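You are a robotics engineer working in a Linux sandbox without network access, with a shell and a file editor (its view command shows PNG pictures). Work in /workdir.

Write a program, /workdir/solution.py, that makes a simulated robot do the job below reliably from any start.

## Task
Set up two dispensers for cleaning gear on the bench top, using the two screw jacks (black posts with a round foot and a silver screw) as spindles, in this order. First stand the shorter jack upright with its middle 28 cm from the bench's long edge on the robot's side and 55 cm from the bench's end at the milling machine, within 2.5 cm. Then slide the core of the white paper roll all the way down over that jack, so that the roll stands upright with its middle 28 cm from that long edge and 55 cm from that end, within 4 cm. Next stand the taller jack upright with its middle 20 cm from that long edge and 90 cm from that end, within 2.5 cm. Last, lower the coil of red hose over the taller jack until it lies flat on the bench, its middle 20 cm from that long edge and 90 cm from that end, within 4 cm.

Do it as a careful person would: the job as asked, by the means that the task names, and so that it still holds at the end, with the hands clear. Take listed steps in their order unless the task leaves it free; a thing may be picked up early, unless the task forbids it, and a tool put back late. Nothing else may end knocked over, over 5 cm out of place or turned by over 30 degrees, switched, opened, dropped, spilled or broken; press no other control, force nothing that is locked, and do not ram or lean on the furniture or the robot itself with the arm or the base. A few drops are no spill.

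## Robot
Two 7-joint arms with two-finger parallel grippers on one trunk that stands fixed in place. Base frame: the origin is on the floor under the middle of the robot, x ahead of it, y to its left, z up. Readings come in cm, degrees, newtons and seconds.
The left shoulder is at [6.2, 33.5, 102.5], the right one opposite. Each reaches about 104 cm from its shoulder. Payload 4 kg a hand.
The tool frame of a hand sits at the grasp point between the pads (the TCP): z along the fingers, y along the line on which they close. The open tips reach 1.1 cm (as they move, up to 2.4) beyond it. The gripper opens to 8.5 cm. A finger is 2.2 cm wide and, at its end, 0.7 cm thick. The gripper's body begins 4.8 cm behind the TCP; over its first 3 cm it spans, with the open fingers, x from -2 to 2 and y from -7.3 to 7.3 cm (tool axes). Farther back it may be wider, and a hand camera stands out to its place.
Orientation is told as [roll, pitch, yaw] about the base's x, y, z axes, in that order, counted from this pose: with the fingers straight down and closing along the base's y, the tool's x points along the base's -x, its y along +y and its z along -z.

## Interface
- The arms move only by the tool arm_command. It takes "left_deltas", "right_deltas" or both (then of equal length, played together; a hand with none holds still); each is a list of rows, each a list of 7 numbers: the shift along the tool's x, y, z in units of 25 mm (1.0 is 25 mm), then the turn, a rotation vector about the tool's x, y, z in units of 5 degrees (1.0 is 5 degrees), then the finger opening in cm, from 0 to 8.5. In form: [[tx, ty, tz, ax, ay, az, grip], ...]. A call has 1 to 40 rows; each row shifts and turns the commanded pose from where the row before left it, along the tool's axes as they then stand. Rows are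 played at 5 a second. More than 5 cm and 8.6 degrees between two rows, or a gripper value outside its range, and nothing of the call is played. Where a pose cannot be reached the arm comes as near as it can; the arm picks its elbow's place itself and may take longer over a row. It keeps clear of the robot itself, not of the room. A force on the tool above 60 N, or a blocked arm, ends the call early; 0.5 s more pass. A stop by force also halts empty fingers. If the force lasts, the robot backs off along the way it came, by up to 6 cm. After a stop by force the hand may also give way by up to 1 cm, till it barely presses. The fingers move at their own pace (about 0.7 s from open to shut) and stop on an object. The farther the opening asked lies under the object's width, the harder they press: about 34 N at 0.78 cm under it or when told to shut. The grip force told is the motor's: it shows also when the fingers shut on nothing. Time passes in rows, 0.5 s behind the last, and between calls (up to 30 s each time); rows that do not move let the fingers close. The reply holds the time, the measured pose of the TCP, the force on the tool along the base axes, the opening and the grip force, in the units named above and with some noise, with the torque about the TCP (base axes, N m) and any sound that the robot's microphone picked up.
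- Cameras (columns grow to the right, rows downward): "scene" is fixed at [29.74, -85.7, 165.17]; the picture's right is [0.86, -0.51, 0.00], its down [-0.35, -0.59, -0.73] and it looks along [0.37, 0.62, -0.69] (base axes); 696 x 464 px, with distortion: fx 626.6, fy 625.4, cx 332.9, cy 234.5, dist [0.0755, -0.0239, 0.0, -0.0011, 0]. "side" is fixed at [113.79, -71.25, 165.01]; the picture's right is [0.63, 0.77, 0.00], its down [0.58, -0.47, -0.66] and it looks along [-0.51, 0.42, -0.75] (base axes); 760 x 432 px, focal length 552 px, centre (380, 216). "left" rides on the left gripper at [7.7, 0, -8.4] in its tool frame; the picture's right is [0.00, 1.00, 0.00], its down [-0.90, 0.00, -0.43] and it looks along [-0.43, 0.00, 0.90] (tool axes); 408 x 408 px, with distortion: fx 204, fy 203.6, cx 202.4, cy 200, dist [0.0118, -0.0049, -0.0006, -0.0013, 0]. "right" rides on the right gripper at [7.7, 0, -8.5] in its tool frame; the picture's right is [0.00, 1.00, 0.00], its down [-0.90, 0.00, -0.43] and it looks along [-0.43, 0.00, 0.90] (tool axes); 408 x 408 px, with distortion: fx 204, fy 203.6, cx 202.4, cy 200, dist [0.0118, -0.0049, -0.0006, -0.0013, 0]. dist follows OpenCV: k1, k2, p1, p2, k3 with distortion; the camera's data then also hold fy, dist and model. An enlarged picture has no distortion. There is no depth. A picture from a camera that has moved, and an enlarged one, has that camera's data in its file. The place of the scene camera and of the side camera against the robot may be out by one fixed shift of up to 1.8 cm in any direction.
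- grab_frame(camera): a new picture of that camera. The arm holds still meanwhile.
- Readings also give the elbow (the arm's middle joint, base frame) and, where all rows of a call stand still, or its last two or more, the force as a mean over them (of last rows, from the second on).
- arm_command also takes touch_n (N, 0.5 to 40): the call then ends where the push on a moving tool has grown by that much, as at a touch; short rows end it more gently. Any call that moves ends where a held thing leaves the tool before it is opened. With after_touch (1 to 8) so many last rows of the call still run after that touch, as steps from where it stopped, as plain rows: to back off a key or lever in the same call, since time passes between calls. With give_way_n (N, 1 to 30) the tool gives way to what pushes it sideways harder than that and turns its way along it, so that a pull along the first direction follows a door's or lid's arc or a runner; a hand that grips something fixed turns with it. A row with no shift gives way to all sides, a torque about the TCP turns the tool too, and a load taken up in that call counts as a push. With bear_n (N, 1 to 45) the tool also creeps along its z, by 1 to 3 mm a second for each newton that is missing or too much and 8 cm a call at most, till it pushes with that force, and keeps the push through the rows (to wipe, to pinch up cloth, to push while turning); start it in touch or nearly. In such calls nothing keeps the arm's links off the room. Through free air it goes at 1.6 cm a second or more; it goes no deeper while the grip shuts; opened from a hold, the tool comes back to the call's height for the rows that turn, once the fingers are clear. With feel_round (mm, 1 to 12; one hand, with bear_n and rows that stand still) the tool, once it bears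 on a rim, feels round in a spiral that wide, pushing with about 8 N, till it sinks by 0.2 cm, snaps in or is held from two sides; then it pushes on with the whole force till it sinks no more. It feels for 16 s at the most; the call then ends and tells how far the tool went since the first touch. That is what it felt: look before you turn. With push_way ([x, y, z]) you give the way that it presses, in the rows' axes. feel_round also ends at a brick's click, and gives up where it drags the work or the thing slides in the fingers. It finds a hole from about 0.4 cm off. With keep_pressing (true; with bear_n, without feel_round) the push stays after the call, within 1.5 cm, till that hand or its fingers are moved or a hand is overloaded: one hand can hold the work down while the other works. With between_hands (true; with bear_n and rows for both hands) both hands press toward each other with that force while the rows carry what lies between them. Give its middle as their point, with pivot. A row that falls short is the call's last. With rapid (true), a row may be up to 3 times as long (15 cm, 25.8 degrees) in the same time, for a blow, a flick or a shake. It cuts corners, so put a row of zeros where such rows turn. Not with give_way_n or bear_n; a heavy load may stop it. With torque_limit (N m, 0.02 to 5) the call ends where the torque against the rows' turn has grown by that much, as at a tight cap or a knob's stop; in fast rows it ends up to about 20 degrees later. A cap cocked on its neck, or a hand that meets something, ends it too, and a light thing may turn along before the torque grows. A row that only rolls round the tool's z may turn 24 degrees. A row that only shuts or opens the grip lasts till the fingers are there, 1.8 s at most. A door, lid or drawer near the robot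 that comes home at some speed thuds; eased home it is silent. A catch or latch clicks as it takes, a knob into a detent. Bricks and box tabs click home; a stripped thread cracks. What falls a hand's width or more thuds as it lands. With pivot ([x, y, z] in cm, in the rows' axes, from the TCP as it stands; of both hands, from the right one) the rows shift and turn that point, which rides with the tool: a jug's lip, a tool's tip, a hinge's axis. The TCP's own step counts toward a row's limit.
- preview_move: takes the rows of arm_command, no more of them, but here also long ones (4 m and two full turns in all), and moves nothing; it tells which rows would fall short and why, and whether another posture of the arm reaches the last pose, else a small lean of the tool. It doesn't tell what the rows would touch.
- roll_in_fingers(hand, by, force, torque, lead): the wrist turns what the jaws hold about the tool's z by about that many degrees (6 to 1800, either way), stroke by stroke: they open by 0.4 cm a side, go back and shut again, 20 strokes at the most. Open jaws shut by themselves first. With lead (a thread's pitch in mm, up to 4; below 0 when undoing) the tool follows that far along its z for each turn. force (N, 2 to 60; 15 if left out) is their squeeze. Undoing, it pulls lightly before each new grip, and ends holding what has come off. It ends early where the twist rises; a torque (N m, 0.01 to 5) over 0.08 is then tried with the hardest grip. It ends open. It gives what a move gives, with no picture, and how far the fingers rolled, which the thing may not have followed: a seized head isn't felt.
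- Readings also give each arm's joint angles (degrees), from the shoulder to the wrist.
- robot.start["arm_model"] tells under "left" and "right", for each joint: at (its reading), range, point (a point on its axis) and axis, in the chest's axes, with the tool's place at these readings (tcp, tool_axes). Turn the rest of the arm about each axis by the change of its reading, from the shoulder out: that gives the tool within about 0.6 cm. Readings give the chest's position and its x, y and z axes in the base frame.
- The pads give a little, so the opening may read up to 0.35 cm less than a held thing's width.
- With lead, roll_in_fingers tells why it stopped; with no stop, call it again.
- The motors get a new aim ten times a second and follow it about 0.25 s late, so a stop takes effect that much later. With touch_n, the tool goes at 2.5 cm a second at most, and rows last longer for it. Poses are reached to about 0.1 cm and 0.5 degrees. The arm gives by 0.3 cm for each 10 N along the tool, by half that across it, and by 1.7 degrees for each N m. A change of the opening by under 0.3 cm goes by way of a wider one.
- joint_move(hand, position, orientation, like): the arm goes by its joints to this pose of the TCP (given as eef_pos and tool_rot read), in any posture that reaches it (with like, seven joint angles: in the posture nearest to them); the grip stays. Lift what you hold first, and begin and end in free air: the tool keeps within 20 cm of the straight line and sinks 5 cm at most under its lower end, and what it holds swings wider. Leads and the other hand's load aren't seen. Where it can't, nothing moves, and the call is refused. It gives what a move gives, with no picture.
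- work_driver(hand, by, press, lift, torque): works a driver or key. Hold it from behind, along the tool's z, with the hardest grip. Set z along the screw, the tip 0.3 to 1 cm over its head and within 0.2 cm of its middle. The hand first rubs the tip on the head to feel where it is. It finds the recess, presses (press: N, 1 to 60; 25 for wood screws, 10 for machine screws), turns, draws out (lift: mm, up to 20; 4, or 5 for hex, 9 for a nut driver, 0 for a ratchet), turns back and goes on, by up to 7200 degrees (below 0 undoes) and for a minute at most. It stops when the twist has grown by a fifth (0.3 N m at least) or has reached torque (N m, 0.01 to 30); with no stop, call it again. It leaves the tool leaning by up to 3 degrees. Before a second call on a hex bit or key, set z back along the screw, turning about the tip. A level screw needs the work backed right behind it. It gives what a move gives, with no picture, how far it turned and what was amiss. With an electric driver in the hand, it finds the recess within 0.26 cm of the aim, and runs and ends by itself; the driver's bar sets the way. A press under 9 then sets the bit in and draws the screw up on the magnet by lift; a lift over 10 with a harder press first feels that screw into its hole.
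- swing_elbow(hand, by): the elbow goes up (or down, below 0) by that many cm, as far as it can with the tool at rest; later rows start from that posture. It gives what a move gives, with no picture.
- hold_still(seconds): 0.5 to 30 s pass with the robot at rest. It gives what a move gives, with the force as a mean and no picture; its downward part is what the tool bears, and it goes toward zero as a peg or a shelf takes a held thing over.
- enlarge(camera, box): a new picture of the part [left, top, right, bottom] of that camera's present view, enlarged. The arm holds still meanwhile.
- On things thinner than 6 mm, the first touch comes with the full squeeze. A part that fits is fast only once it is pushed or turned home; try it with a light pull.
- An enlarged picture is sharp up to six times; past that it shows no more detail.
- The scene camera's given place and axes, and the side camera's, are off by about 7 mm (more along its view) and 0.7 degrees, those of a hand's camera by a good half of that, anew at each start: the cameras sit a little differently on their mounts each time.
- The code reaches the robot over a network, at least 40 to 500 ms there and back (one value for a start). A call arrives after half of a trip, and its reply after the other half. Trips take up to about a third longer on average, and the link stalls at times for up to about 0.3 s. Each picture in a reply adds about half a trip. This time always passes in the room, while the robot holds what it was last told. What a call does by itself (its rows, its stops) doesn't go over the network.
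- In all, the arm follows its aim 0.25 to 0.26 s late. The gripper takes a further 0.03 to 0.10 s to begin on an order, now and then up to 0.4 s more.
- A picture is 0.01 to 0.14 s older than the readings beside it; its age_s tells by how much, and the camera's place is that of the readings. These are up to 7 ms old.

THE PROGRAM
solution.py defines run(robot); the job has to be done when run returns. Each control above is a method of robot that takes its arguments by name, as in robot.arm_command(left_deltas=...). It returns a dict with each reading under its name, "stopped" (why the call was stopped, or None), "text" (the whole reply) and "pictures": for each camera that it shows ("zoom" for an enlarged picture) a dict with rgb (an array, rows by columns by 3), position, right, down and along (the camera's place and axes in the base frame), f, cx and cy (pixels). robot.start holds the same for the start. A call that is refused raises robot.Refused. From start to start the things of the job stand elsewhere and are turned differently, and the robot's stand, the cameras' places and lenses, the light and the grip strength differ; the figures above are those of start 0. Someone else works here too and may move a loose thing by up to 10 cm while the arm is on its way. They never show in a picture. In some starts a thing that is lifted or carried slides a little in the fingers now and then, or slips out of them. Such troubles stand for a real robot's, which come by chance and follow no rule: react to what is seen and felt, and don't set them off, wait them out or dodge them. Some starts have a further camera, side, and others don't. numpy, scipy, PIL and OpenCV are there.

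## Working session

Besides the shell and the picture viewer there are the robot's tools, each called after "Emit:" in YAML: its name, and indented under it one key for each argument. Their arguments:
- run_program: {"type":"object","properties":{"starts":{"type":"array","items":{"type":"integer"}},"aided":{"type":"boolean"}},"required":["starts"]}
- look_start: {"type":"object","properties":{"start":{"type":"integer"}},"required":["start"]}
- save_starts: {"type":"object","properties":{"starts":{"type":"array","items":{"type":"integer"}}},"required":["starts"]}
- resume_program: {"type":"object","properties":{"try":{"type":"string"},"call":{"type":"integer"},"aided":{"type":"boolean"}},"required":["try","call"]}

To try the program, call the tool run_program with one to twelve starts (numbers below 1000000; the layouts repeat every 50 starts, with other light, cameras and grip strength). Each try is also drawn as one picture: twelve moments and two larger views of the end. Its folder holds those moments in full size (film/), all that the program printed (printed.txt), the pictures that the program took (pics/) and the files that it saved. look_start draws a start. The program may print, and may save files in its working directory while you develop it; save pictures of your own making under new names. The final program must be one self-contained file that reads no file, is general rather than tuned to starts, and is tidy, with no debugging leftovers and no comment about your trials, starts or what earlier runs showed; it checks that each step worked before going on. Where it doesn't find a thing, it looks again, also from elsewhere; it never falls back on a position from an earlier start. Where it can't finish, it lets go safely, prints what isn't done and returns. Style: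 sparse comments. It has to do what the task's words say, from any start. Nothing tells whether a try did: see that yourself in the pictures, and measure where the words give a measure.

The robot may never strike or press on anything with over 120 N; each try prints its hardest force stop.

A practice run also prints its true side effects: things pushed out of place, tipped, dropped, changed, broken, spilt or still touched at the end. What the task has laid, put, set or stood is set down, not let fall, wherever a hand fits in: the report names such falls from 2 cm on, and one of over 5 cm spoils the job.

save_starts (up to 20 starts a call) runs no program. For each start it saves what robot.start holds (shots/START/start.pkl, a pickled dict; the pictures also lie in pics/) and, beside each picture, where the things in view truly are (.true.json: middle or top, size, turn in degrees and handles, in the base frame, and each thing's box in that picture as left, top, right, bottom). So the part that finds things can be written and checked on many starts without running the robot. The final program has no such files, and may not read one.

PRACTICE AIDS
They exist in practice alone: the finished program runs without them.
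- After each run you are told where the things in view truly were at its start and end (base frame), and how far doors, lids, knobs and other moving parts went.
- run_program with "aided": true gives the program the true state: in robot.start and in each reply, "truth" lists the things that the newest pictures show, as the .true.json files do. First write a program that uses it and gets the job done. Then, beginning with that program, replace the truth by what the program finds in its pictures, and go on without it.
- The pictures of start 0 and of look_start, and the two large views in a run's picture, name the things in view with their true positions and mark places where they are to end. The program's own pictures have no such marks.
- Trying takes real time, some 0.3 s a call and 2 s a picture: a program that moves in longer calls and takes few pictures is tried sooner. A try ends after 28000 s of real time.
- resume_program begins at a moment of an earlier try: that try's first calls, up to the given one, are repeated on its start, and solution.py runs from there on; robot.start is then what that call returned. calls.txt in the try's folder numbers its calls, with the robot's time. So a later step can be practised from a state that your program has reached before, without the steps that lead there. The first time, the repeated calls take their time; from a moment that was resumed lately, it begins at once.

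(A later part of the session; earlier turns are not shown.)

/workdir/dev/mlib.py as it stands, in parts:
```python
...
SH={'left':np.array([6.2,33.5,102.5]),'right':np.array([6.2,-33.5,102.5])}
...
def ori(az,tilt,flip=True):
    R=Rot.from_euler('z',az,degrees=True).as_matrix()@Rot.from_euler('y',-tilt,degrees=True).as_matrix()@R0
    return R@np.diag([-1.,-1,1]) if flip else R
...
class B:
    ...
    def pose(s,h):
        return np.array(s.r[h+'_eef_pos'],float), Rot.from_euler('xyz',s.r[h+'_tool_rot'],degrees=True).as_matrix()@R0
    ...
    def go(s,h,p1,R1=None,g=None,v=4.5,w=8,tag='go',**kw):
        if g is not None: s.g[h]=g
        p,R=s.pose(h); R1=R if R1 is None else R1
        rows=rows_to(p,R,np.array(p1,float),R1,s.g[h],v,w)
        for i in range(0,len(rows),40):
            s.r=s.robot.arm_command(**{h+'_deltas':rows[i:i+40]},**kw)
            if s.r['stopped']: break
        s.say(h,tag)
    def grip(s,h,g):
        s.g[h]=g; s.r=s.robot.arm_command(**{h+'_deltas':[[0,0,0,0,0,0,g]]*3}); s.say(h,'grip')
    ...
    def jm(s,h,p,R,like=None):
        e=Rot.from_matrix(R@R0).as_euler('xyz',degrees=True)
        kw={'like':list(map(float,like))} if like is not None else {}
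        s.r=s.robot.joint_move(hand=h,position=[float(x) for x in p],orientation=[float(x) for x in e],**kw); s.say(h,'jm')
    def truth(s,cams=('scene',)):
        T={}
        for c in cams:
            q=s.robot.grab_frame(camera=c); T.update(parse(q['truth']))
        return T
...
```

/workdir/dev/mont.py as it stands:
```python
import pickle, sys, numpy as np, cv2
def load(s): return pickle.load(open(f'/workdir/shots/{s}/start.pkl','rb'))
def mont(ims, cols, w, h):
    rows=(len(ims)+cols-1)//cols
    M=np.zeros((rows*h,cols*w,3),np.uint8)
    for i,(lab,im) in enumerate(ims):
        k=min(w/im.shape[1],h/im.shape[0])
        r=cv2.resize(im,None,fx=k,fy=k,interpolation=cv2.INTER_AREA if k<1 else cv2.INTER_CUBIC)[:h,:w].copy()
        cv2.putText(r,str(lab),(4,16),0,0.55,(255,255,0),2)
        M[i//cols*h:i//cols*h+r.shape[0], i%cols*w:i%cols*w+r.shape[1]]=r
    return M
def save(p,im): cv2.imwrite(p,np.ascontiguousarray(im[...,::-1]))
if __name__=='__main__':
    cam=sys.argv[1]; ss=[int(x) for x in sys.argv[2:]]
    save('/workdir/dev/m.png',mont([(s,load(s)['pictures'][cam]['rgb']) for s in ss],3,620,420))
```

View /workdir/runs/006_start1/film.png

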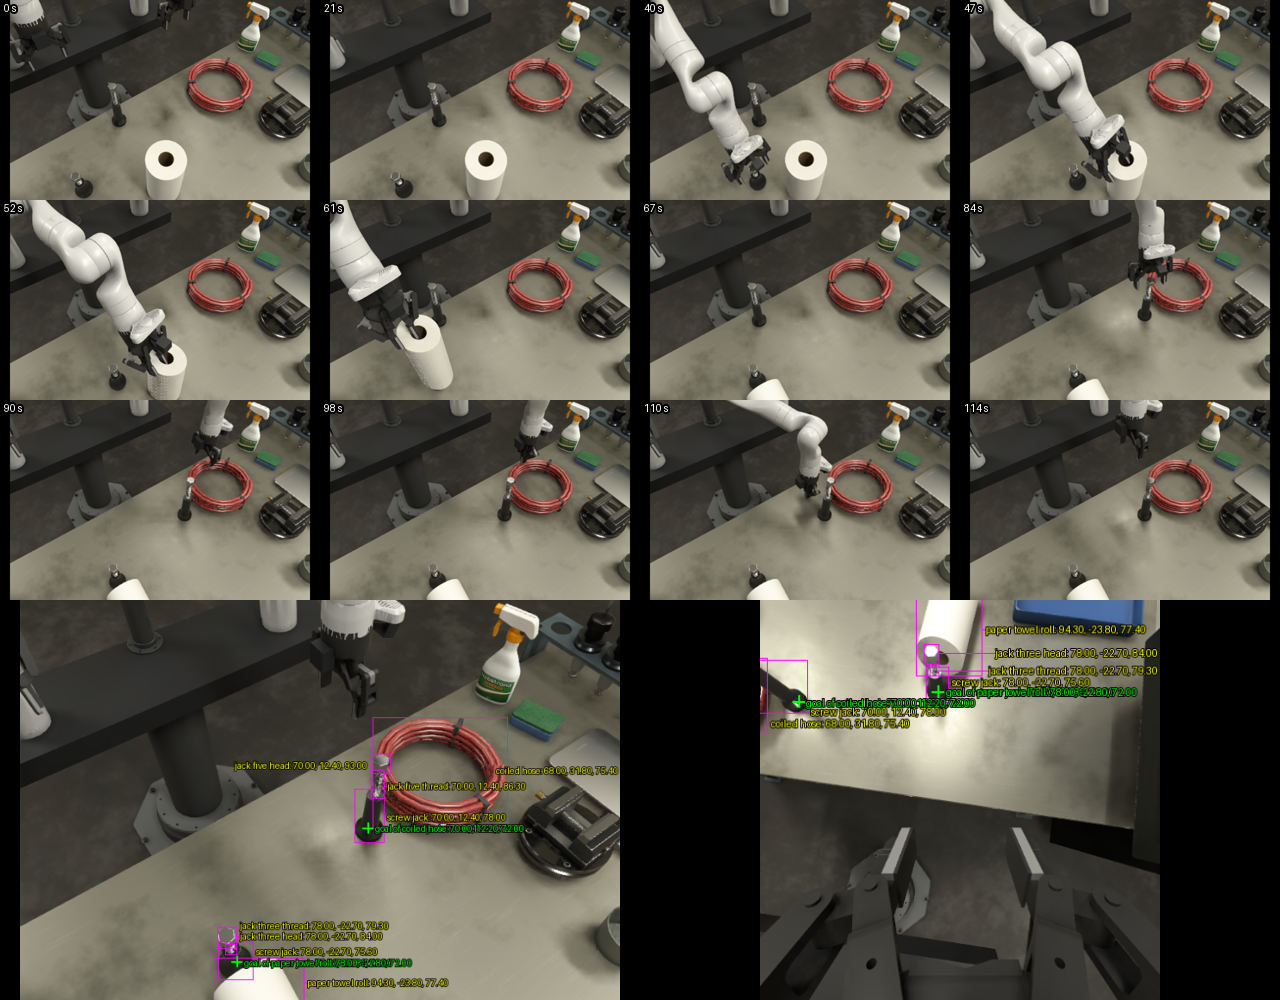

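```bash
cd /workdir; cat runs/006_start1/calls.txt | tail -22 | tr '\n' ';'; cat > dev/showrun.py <<'E'
import sys,glob; sys.path.insert(0,'/workdir/dev')
from mont import *
run=glob.glob('/workdir/runs/'+sys.argv[1]+'*')[0]; cols=int(sys.argv[2]); w=int(sys.argv[3])
fs=sorted(glob.glob(run+'/pics/*.png'))
fs=[f for f in fs if any(k in f.split('/')[-1] for k in sys.argv[4:]) and not f.split('/')[-1].startswith('000')]
save('/workdir/dev/m.png',mont([(f.split('/')[-1][:-4],cv2.imread(f)[...,::-1]) for f in fs],cols,w,w))
E
python3 dev/showrun.py 006 4 408 left right
```

```text
58 83.6 s arm_command;59 84.8 s arm_command;60 84.8 s grab_frame;61 88.2 s arm_command;62 88.3 s grab_frame;63 89.9 s arm_command;64 92.9 s arm_command;65 94.6 s arm_command;66 96.0 s arm_command;67 97.6 s hold_still;68 97.6 s grab_frame;69 97.7 s grab_frame;70 98.5 s arm_command;71 101.4 s arm_command;72 103.0 s hold_still;73 103.0 s grab_frame;74 105.7 s arm_command;75 108.5 s arm_command;76 110.0 s hold_still;77 112.0 s arm_command;78 113.7 s arm_command;79 113.8 s grab_frame;
```

View /workdir/dev/m.png

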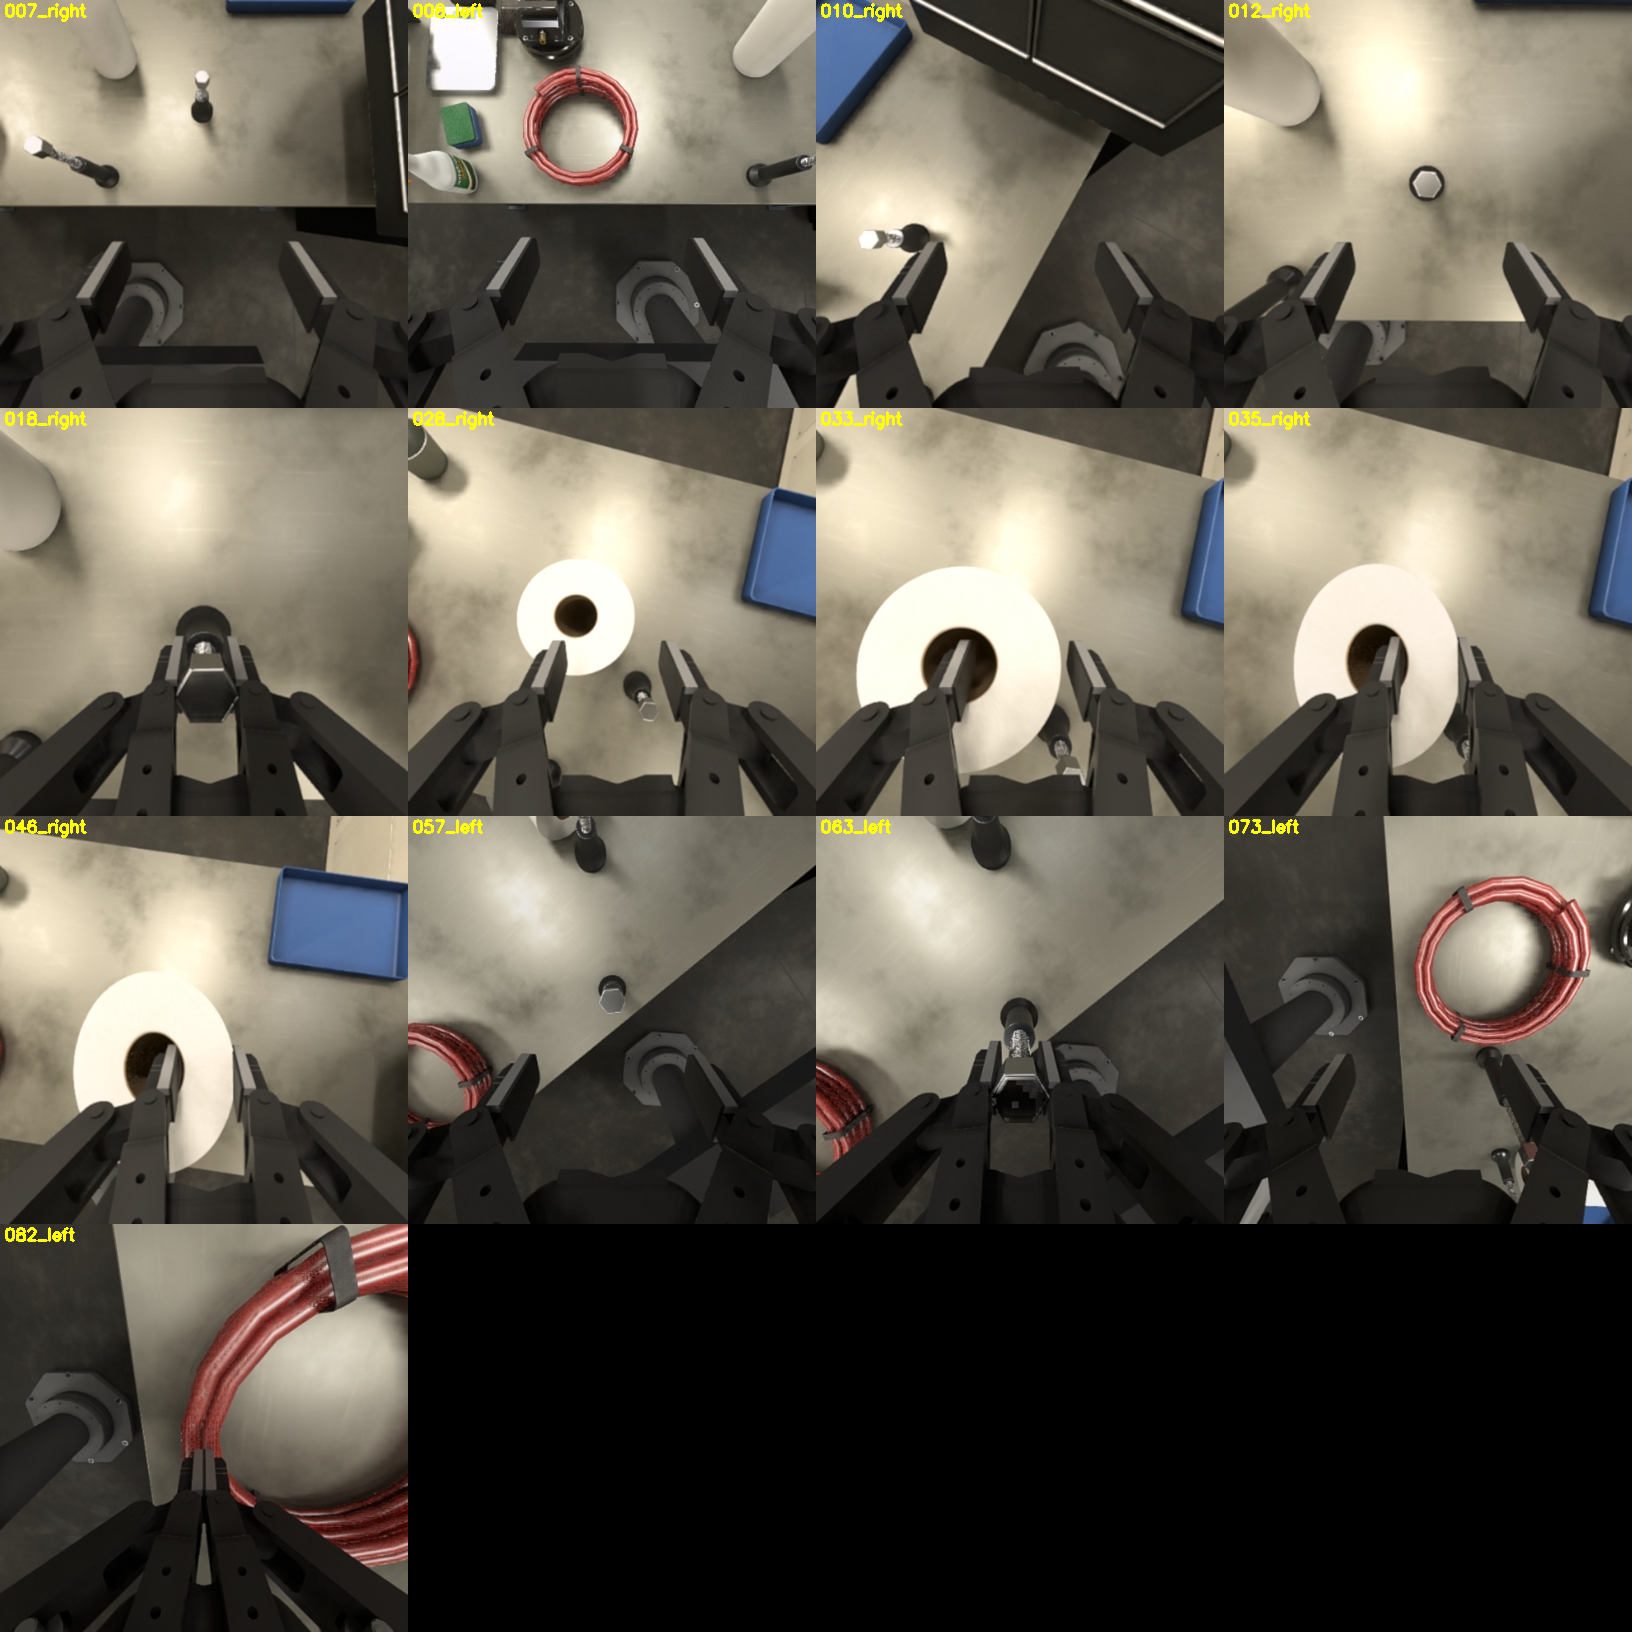

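```bash
cd /workdir; cat > dev/t2.py <<'E'
def run(robot):
    b=B(robot); h='left'; p,R=b.pose(h)
    for i in range(1,9):
        b.go(h,p+[0,0,i*1.0],v=0.5); t=b.truth()['hose']; print(t['centre'],t['tilt'],t['foot_top_z'])
        if i in(2,5,8): robot.enlarge(camera='scene',box=[380,80,620,300])
E
cat dev/mlib.py dev/t2.py > solution.py
```

```text
(no output)
```

Emit:
resume_program:
  try: "006_start1"
  call: 65
  aided: true

```text
start 1: the program ran to its end; ended at 109 s after 19 calls; force stops 0; side effects: paper roll tipped; paper roll was dropped, not set down; paper towel roll was let fall 18 cm into its place; coiled hose was let fall 3 cm into its place; picture: runs/007_start1/film.png
truly, at the start (base frame, cm): screw jack middle [73.8, -32.9, 75.6], turned -85.0 degrees; steel bench top top [76.5, 5.0, 72.0], turned -180.0 degrees; paper towel roll middle [88.0, -11.0, 83.5], turned 60.0 degrees; screw jack middle [57.4, -10.2, 78.0], turned 165.0 degrees; coiled hose middle [67.5, 32.2, 75.4], turned 87.0 degrees; jack five head middle [57.4, -10.2, 93.0], turned to -0.0 degrees (shut 0.0, open 3600.0); jack five thread middle [57.4, -10.2, 86.3], slid to -0.0 (shut 0.0, open 2.0); jack three head middle [73.8, -32.9, 84.0], turned to -0.0 degrees (shut 0.0, open 3600.0); jack three thread middle [73.8, -32.9, 79.3], slid to -0.0 (shut 0.0, open 2.0); degreaser bottle trigger middle [53.1, 59.0, 90.0], turned to -0.0 degrees (shut 0.0, open 20.0)
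truly, at the end (base frame, cm): screw jack middle [77.9, -22.6, 75.6], turned -73.0 degrees; steel bench top top [76.5, 5.0, 72.0], turned -180.0 degrees; paper towel roll middle [85.3, -36.2, 77.4], turned 29.0 degrees; screw jack middle [69.9, 12.6, 78.0], turned -178.0 degrees; coiled hose middle [67.9, 31.4, 75.4], turned 83.0 degrees; jack five thread middle [69.9, 12.6, 86.3], slid to 0.0 (shut 0.0, open 2.0); jack five head middle [69.9, 12.6, 93.0], turned to 0.5 degrees (shut 0.0, open 3600.0); degreaser bottle trigger middle [53.1, 59.0, 90.0], turned to -0.0 degrees (shut 0.0, open 20.0); degreaser bottle middle [56.0, 60.0, 83.2], turned 20.0 degrees; sponge middle [69.0, 61.0, 73.6]; vice two front jaw middle [89.0, 40.0, 80.5], slid to 0.61 (shut 0.0, open 1.2); vice two screw middle [92.7, 40.0, 79.9], turned to 885.0 degrees (shut 0.0, open 1800.0); pallet vice middle [93.3, 40.0, 75.1], turned -90.0 degrees; vice two rear jaw middle [97.5, 40.0, 80.5], slid to 0.61 (shut 0.0, open 1.2); jack three head middle [77.9, -22.6, 84.0], turned to 1.5 degrees (shut 0.0, open 3600.0)
truly, parts that move: jack five head turns from 0 (shut) to 3600 (open) degrees: -0 at the start, -0 to 0.6 on the way, 0.5 at the end; jack five thread slides from 0 (shut) to 20 (open) mm: -0 at the start, -0 to -0 on the way, 0 at the end; jack three head turns from 0 (shut) to 3600 (open) degrees: -0 at the start, -0 to 2.4 on the way, 1.5 at the end; jack three thread slides from 0 (shut) to 20 (open) mm: -0 at the start, -0 to -0 on the way, 0 at the end; degreaser bottle trigger turns from 0 (shut) to 20 (open) degrees: -0 at the start, -0 to -0 on the way, -0 at the end; vice two front jaw slides from 0 (shut) to 12 (open) mm: 6.1 at the start, 6.1 to 6.1 on the way, 6.1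 at the end; vice two screw turns from 0 (shut) to 1800 (open) degrees: 885 at the start, 885 to 885 on the way, 885 at the end; vice two rear jaw slides from 0 (shut) to 12 (open) mm: 6.1 at the start, 6.1 to 6.1 on the way, 6.1 at the end
go       t98.5 left p[56.38, 32.13, 76.24] r[-1.7, 0.0, -90.0] F[-0.3, 0.3, -8.4] T[0.04, 0.89, 0.01] w2.73 f37.6 q[-145  -70 -107   91  -68   75  -40] e[ 38.   9. 116.]  []
[68.1, 31.4, 75.7] 1 [72.0, 79.5]
go       t100.5 left p[56.26, 32.3, 77.89] r[-0.2, -0.1, -90.0] F[0.1, 0.9, -8.5] T[0.03, 0.89, 0.03] w2.73 f37.6 q[-144  -68 -105   93  -68   75  -39] e[ 37.   9. 117.]  []
[68.0, 31.6, 77.7] 0 [74.2, 81.2]
go       t101.6 left p[56.37, 32.07, 78.59] r[-0.2, -0.1, -90.0] F[-0.8, 0.6, -7.9] T[0.07, 0.89, 0.02] w2.73 f37.7 q[-144  -67 -105   92  -67   76  -40] e[ 37.   9. 118.]  []
[68.1, 31.3, 78.4] 0 [74.9, 81.8]
go       t103.1 left p[56.22, 32.09, 79.69] r[-0.2, -0.1, -90.1] F[-0.4, 0.2, -7.2] T[0.04, 0.89, 0.01] w2.73 f37.4 q[-144  -66 -104   92  -66   76  -40] e[ 37.   9. 119.]  []
[67.9, 31.4, 79.5] 0 [76.0, 82.9]
go       t104.1 left p[56.29, 32.12, 80.62] r[-0.2, -0.1, -90.0] F[0.3, -0.2, -7.6] T[0.04, 0.87, 0.02] w2.73 f38.0 q[-144  -66 -104   92  -65   77  -40] e[ 36.   9. 119.]  []
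[68.1, 31.4, 80.4] 0 [77.0, 83.9]
go       t106.3 left p[56.52, 32.11, 81.61] r[-0.1, -0.2, -90.0] F[0.1, 0.6, 0.3] T[-0.01, 0.03, -0.01] w0.01 f29.7 q[-144  -65 -103   91  -65   78  -41] e[ 36.   9. 120.] stopped in row 3 (left hand): the held thing left the tool; the commanded pose is now the measured one ['stopped in row 3 (left hand)']
[67.9, 31.4, 75.4] 0 [72.0, 78.8]
go       t107.1 left p[56.53, 32.1, 81.61] r[-0.1, -0.2, -90.0] F[1.0, 1.1, 0.9] T[0.0, -0.02, 0.03] w0.01 f29.6 q[-144  -65 -103   91  -65   78  -41] e[ 36.   9. 120.] stopped in row 1 (left hand): the held thing left the tool; the commanded pose is now the measured one ['stopped in row 1 (left hand)']
[67.9, 31.4, 75.4] 0 [72.0, 78.8]
go       t108.8 left p[56.36, 32.08, 83.62] r[-0.1, -0.3, -90.0] F[-0.2, 0.1, 0.0] T[-0.03, -0.02, -0.02] w0.01 f29.9 q[-144  -63 -102   90  -63   80  -42] e[ 36.   9. 121.]  []
[67.9, 31.4, 75.4] 0 [72.0, 78.8]
```

```bash
cd /workdir; cat runs/006_start1/calls.txt | sed -n '24,48p' | tr '\n' ';'; cat > dev/t3.py <<'E'
def zoom(robot,cam,X,r):
    p=robot.grab_frame(camera=cam)['pictures'][cam]; d=np.array(X)-p['position']; z=d@p['along']
    u=p['cx']+p['f']*d@p['right']/z; v=p['cy']+p['f']*d@p['down']/z; k=p['f']*r/z; H,W=p['rgb'].shape[:2]
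    robot.enlarge(camera=cam,box=[int(max(0,u-k)),int(max(0,v-k)),int(min(W,u+k)),int(min(H,v+k))])
def run(robot):
    b=B(robot); h='right'; p,R=b.pose(h)
    t=b.truth()['roll']; print(t); c=np.array(t['centre'])
    b.go('left',[66,14,96],ori(-70,65))
    zoom(robot,'left',c,16); zoom(robot,'side',c,16); zoom(robot,'scene',c,16)
    for g in (2.9,3.1,3.25):
        b.grip(h,g); print(b.truth()['roll']); zoom(robot,'right',c+[0,0,11],8)
E
cat dev/mlib.py dev/t3.py > solution.py
```

```text
24 44.5 s arm_command;25 45.3 s arm_command;26 47.3 s arm_command;27 47.4 s grab_frame;28 48.9 s arm_command;29 49.0 s grab_frame;30 49.1 s grab_frame;31 50.1 s arm_command;32 51.6 s hold_still;33 51.7 s grab_frame;34 51.8 s enlarge;35 54.5 s arm_command;36 56.5 s arm_command;37 58.0 s hold_still;38 58.1 s grab_frame;39 58.1 s grab_frame;40 58.2 s grab_frame;41 59.8 s arm_command;42 61.3 s hold_still;43 61.4 s grab_frame;44 62.8 s arm_command;45 64.4 s arm_command;46 66.5 s arm_command;47 66.5 s grab_frame;48 68.8 s arm_command;
```

Emit:
resume_program:
  try: "006_start1"
  call: 37
  aided: true

```text
start 1: the program ran to its end; ended at 66 s after 20 calls; force stops 0; side effects: paper roll tipped; paper roll was dropped, not set down; paper towel roll was let fall 19 cm into its place; picture: runs/008_start1/film.png
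truly, at the start (base frame, cm): screw jack middle [73.8, -32.9, 75.6], turned -85.0 degrees; steel bench top top [76.5, 5.0, 72.0], turned -180.0 degrees; paper towel roll middle [88.0, -11.0, 83.5], turned 60.0 degrees; screw jack middle [57.4, -10.2, 78.0], turned 165.0 degrees; coiled hose middle [67.5, 32.2, 75.4], turned 87.0 degrees; jack five head middle [57.4, -10.2, 93.0], turned to -0.0 degrees (shut 0.0, open 3600.0); jack five thread middle [57.4, -10.2, 86.3], slid to -0.0 (shut 0.0, open 2.0); jack three head middle [73.8, -32.9, 84.0], turned to -0.0 degrees (shut 0.0, open 3600.0); jack three thread middle [73.8, -32.9, 79.3], slid to -0.0 (shut 0.0, open 2.0); degreaser bottle trigger middle [53.1, 59.0, 90.0], turned to -0.0 degrees (shut 0.0, open 20.0)
truly, at the end (base frame, cm): screw jack middle [78.0, -22.7, 75.6], turned -74.0 degrees; steel bench top top [76.5, 5.0, 72.0], turned -180.0 degrees; paper towel roll middle [92.3, -29.7, 77.4], turned 69.0 degrees; screw jack middle [57.4, -10.2, 78.0], turned 165.0 degrees; coiled hose middle [67.5, 32.2, 75.4], turned 87.0 degrees; jack five head middle [57.4, -10.2, 93.0], turned to -0.0 degrees (shut 0.0, open 3600.0); jack three head middle [78.0, -22.7, 84.0], turned to 1.7 degrees (shut 0.0, open 3600.0); jack five thread middle [57.4, -10.2, 86.3], slid to -0.0 (shut 0.0, open 2.0); jack three thread middle [78.0, -22.7, 79.3], slid to 0.0 (shut 0.0, open 2.0); vice two front jaw middle [89.0, 40.0, 80.5], slid to 0.61 (shut 0.0, open 1.2); vice two screw middle [92.7, 40.0, 79.9], turned to 885.0 degrees (shut 0.0, open 1800.0); pallet vice middle [93.3, 40.0, 75.1], turned -90.0 degrees; vice two rear jaw middle [97.5, 40.0, 80.5], slid to 0.61 (shut 0.0, open 1.2)
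truly, parts that move: jack five head turns from 0 (shut) to 3600 (open) degrees: -0 at the start, -0 to -0 on the way, -0 at the end; jack five thread slides from 0 (shut) to 20 (open) mm: -0 at the start, -0 to -0 on the way, -0 at the end; jack three head turns from 0 (shut) to 3600 (open) degrees: -0 at the start, -0 to 2.4 on the way, 1.7 at the end; jack three thread slides from 0 (shut) to 20 (open) mm: -0 at the start, -0 to -0 on the way, 0 at the end; degreaser bottle trigger turns from 0 (shut) to 20 (open) degrees: -0 at the start, -0 to -0 on the way, -0 at the end; vice two front jaw slides from 0 (shut) to 12 (open) mm: 6.1 at the start, 6.1 to 6.1 on the way, 6.1 at the end; vice two screw turns from 0 (shut) to 1800 (open) degrees: 885 at the start, 885 to 885 on the way, 885 at the end; vice two rear jaw slides from 0 (shut) to 12 (open) mm: 6.1 at the start, 6.1 to 6.1 on the way, 6.1 at the end
{'name': 'paper towel roll', 'centre': [78.6, -22.9, 97.5], 'size': [11.2, 11.2, 23.0], 'yaw': 54.0, 'tilt': 3, 'foot_top_z': [85.7, 109.3]}
go       t60.8 left p[66.19, 13.96, 96.08] r[-0.7, 65.1, 109.3] F[-0.2, -0.5, 0.3] T[-0.03, 0.01, -0.01] w8.54 f0.1 q[-44  73 -78  91  14  28  69] e[ 34.  62. 115.]  []
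grip     t62.6 right p[78.0, -26.3, 110.87] r[-0.2, 31.2, -172.0] F[0.12, 0.14, -0.33] T[0.03, -0.02, 0.02] w2.88 f0.1 q[ 5 36  3 52 -5 60  6] e[ 31. -31. 136.]  ['heard']
{'name': 'paper towel roll', 'centre': [92.4, -29.5, 77.4], 'size': [11.2, 11.2, 23.0], 'yaw': 69.0, 'tilt': 90, 'foot_top_z': [69.5, 85.4]}
grip     t64.0 right p[78.0, -26.3, 110.85] r[-0.2, 31.2, -172.0] F[-0.14, 0.08, -0.24] T[-0.01, 0.01, -0.01] w3.09 f0.0 q[ 5 36  3 52 -5 60  6] e[ 31. -31. 136.]  []
{'name': 'paper towel roll', 'centre': [92.3, -29.7, 77.4], 'size': [11.2, 11.2, 23.0], 'yaw': 69.0, 'tilt': 90, 'foot_top_z': [69.5, 85.3]}
grip     t65.5 right p[78.0, -26.3, 110.85] r[-0.2, 31.2, -172.0] F[-0.19, 0.12, 0.08] T[-0.01, 0.0, 0.0] w3.22 f0.0 q[ 5 36  3 52 -5 60  6] e[ 31. -31. 136.]  []
{'name': 'paper towel roll', 'centre': [92.3, -29.7, 77.4], 'size': [11.2, 11.2, 23.0], 'yaw': 69.0, 'tilt': 90, 'foot_top_z': [69.5, 85.3]}
```

```bash
cd /workdir; python3 dev/showrun.py 008 3 520 zoom
```

```text
(no output)
```

View /workdir/dev/m.png

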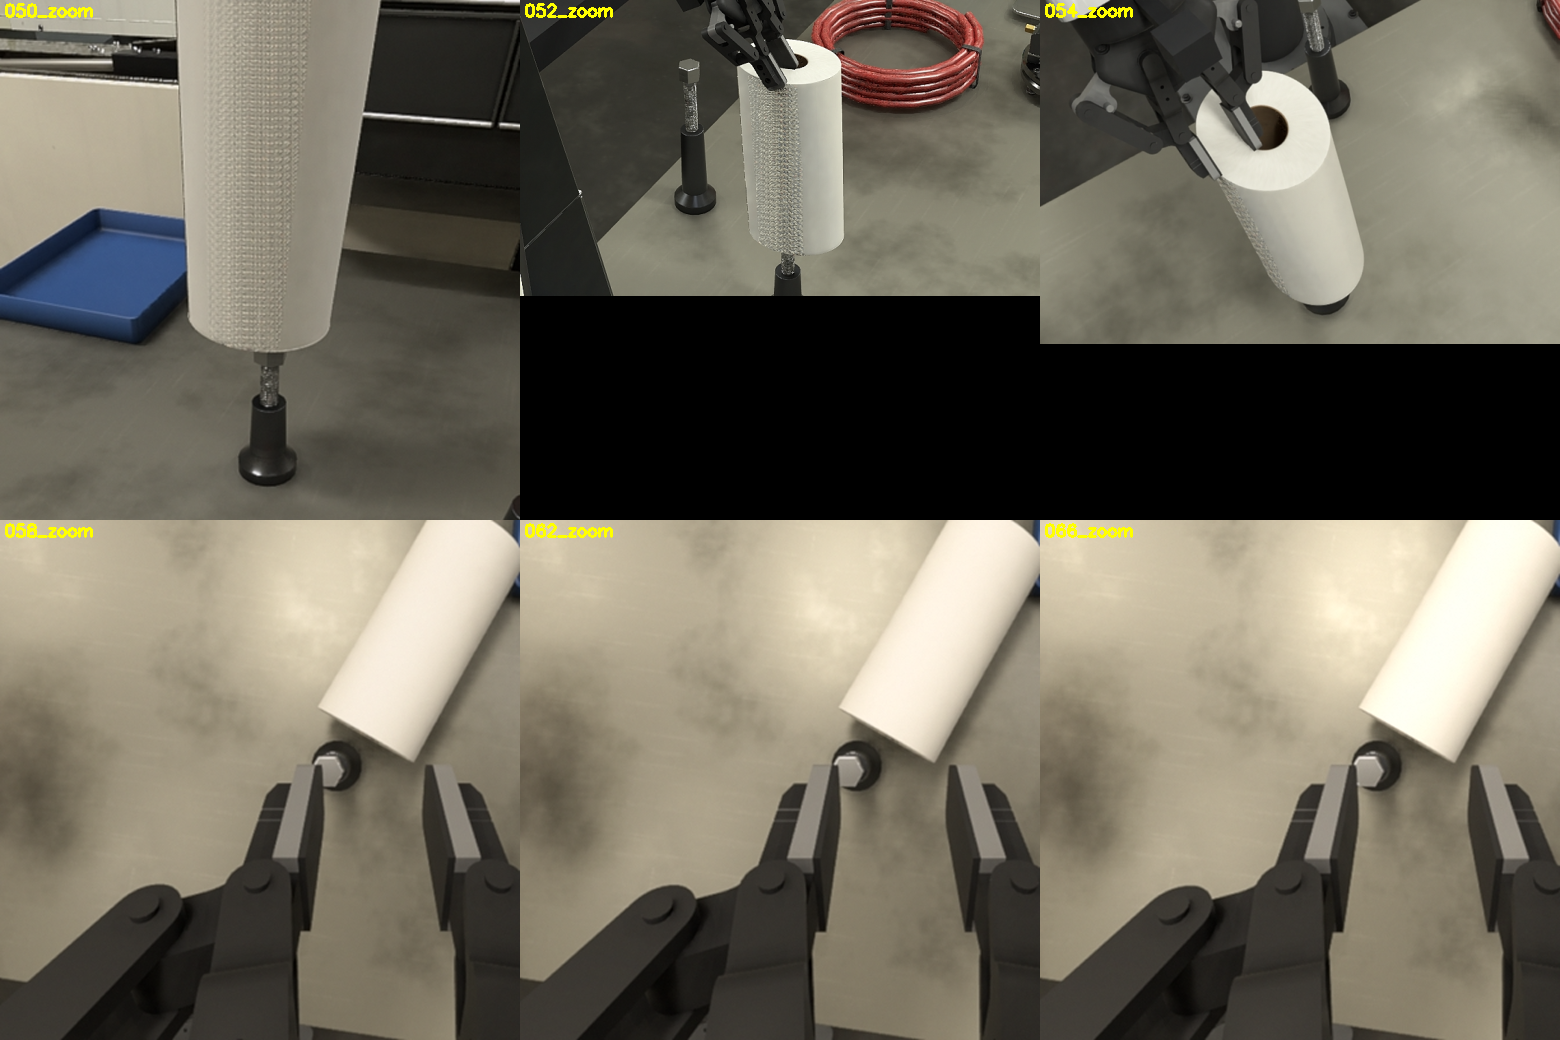

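```bash
cd /workdir; cat > dev/t4.py <<'E'
def run(robot):
    b=B(robot)
    for h in SH:
        p,R=b.pose(h); b.go(h,[p[0],p[1],112])
    p,R=b.pose('right')
    if p[1]<-45: b.go('right',[36,-42,114])
    b.jm('right',[55,-30,115],ori(0,15),[0,20,0,75,0,70,0])
    b.jm('left',[55,25,115],ori(0,15),[0,20,0,75,0,70,0])
    robot.grab_frame(camera='right');robot.grab_frame(camera='left')
    b.go('left',[62,18,114],ori(-40,50)); robot.grab_frame(camera='left')
    b.go('left',[55,33,115],ori(0,15))
    b.go('right',[62,-22,114],ori(30,50)); robot.grab_frame(camera='right')
    b.go('right',[58,-40,103],ori(-50,45)); robot.grab_frame(camera='right')
    robot.enlarge(camera='right',box=[150,20,350,220])
    b.go('right',[44,-50,98],ori(-40,50)); robot.grab_frame(camera='right')
E
cat dev/mlib.py dev/t4.py > solution.py
```

```text
(no output)
```

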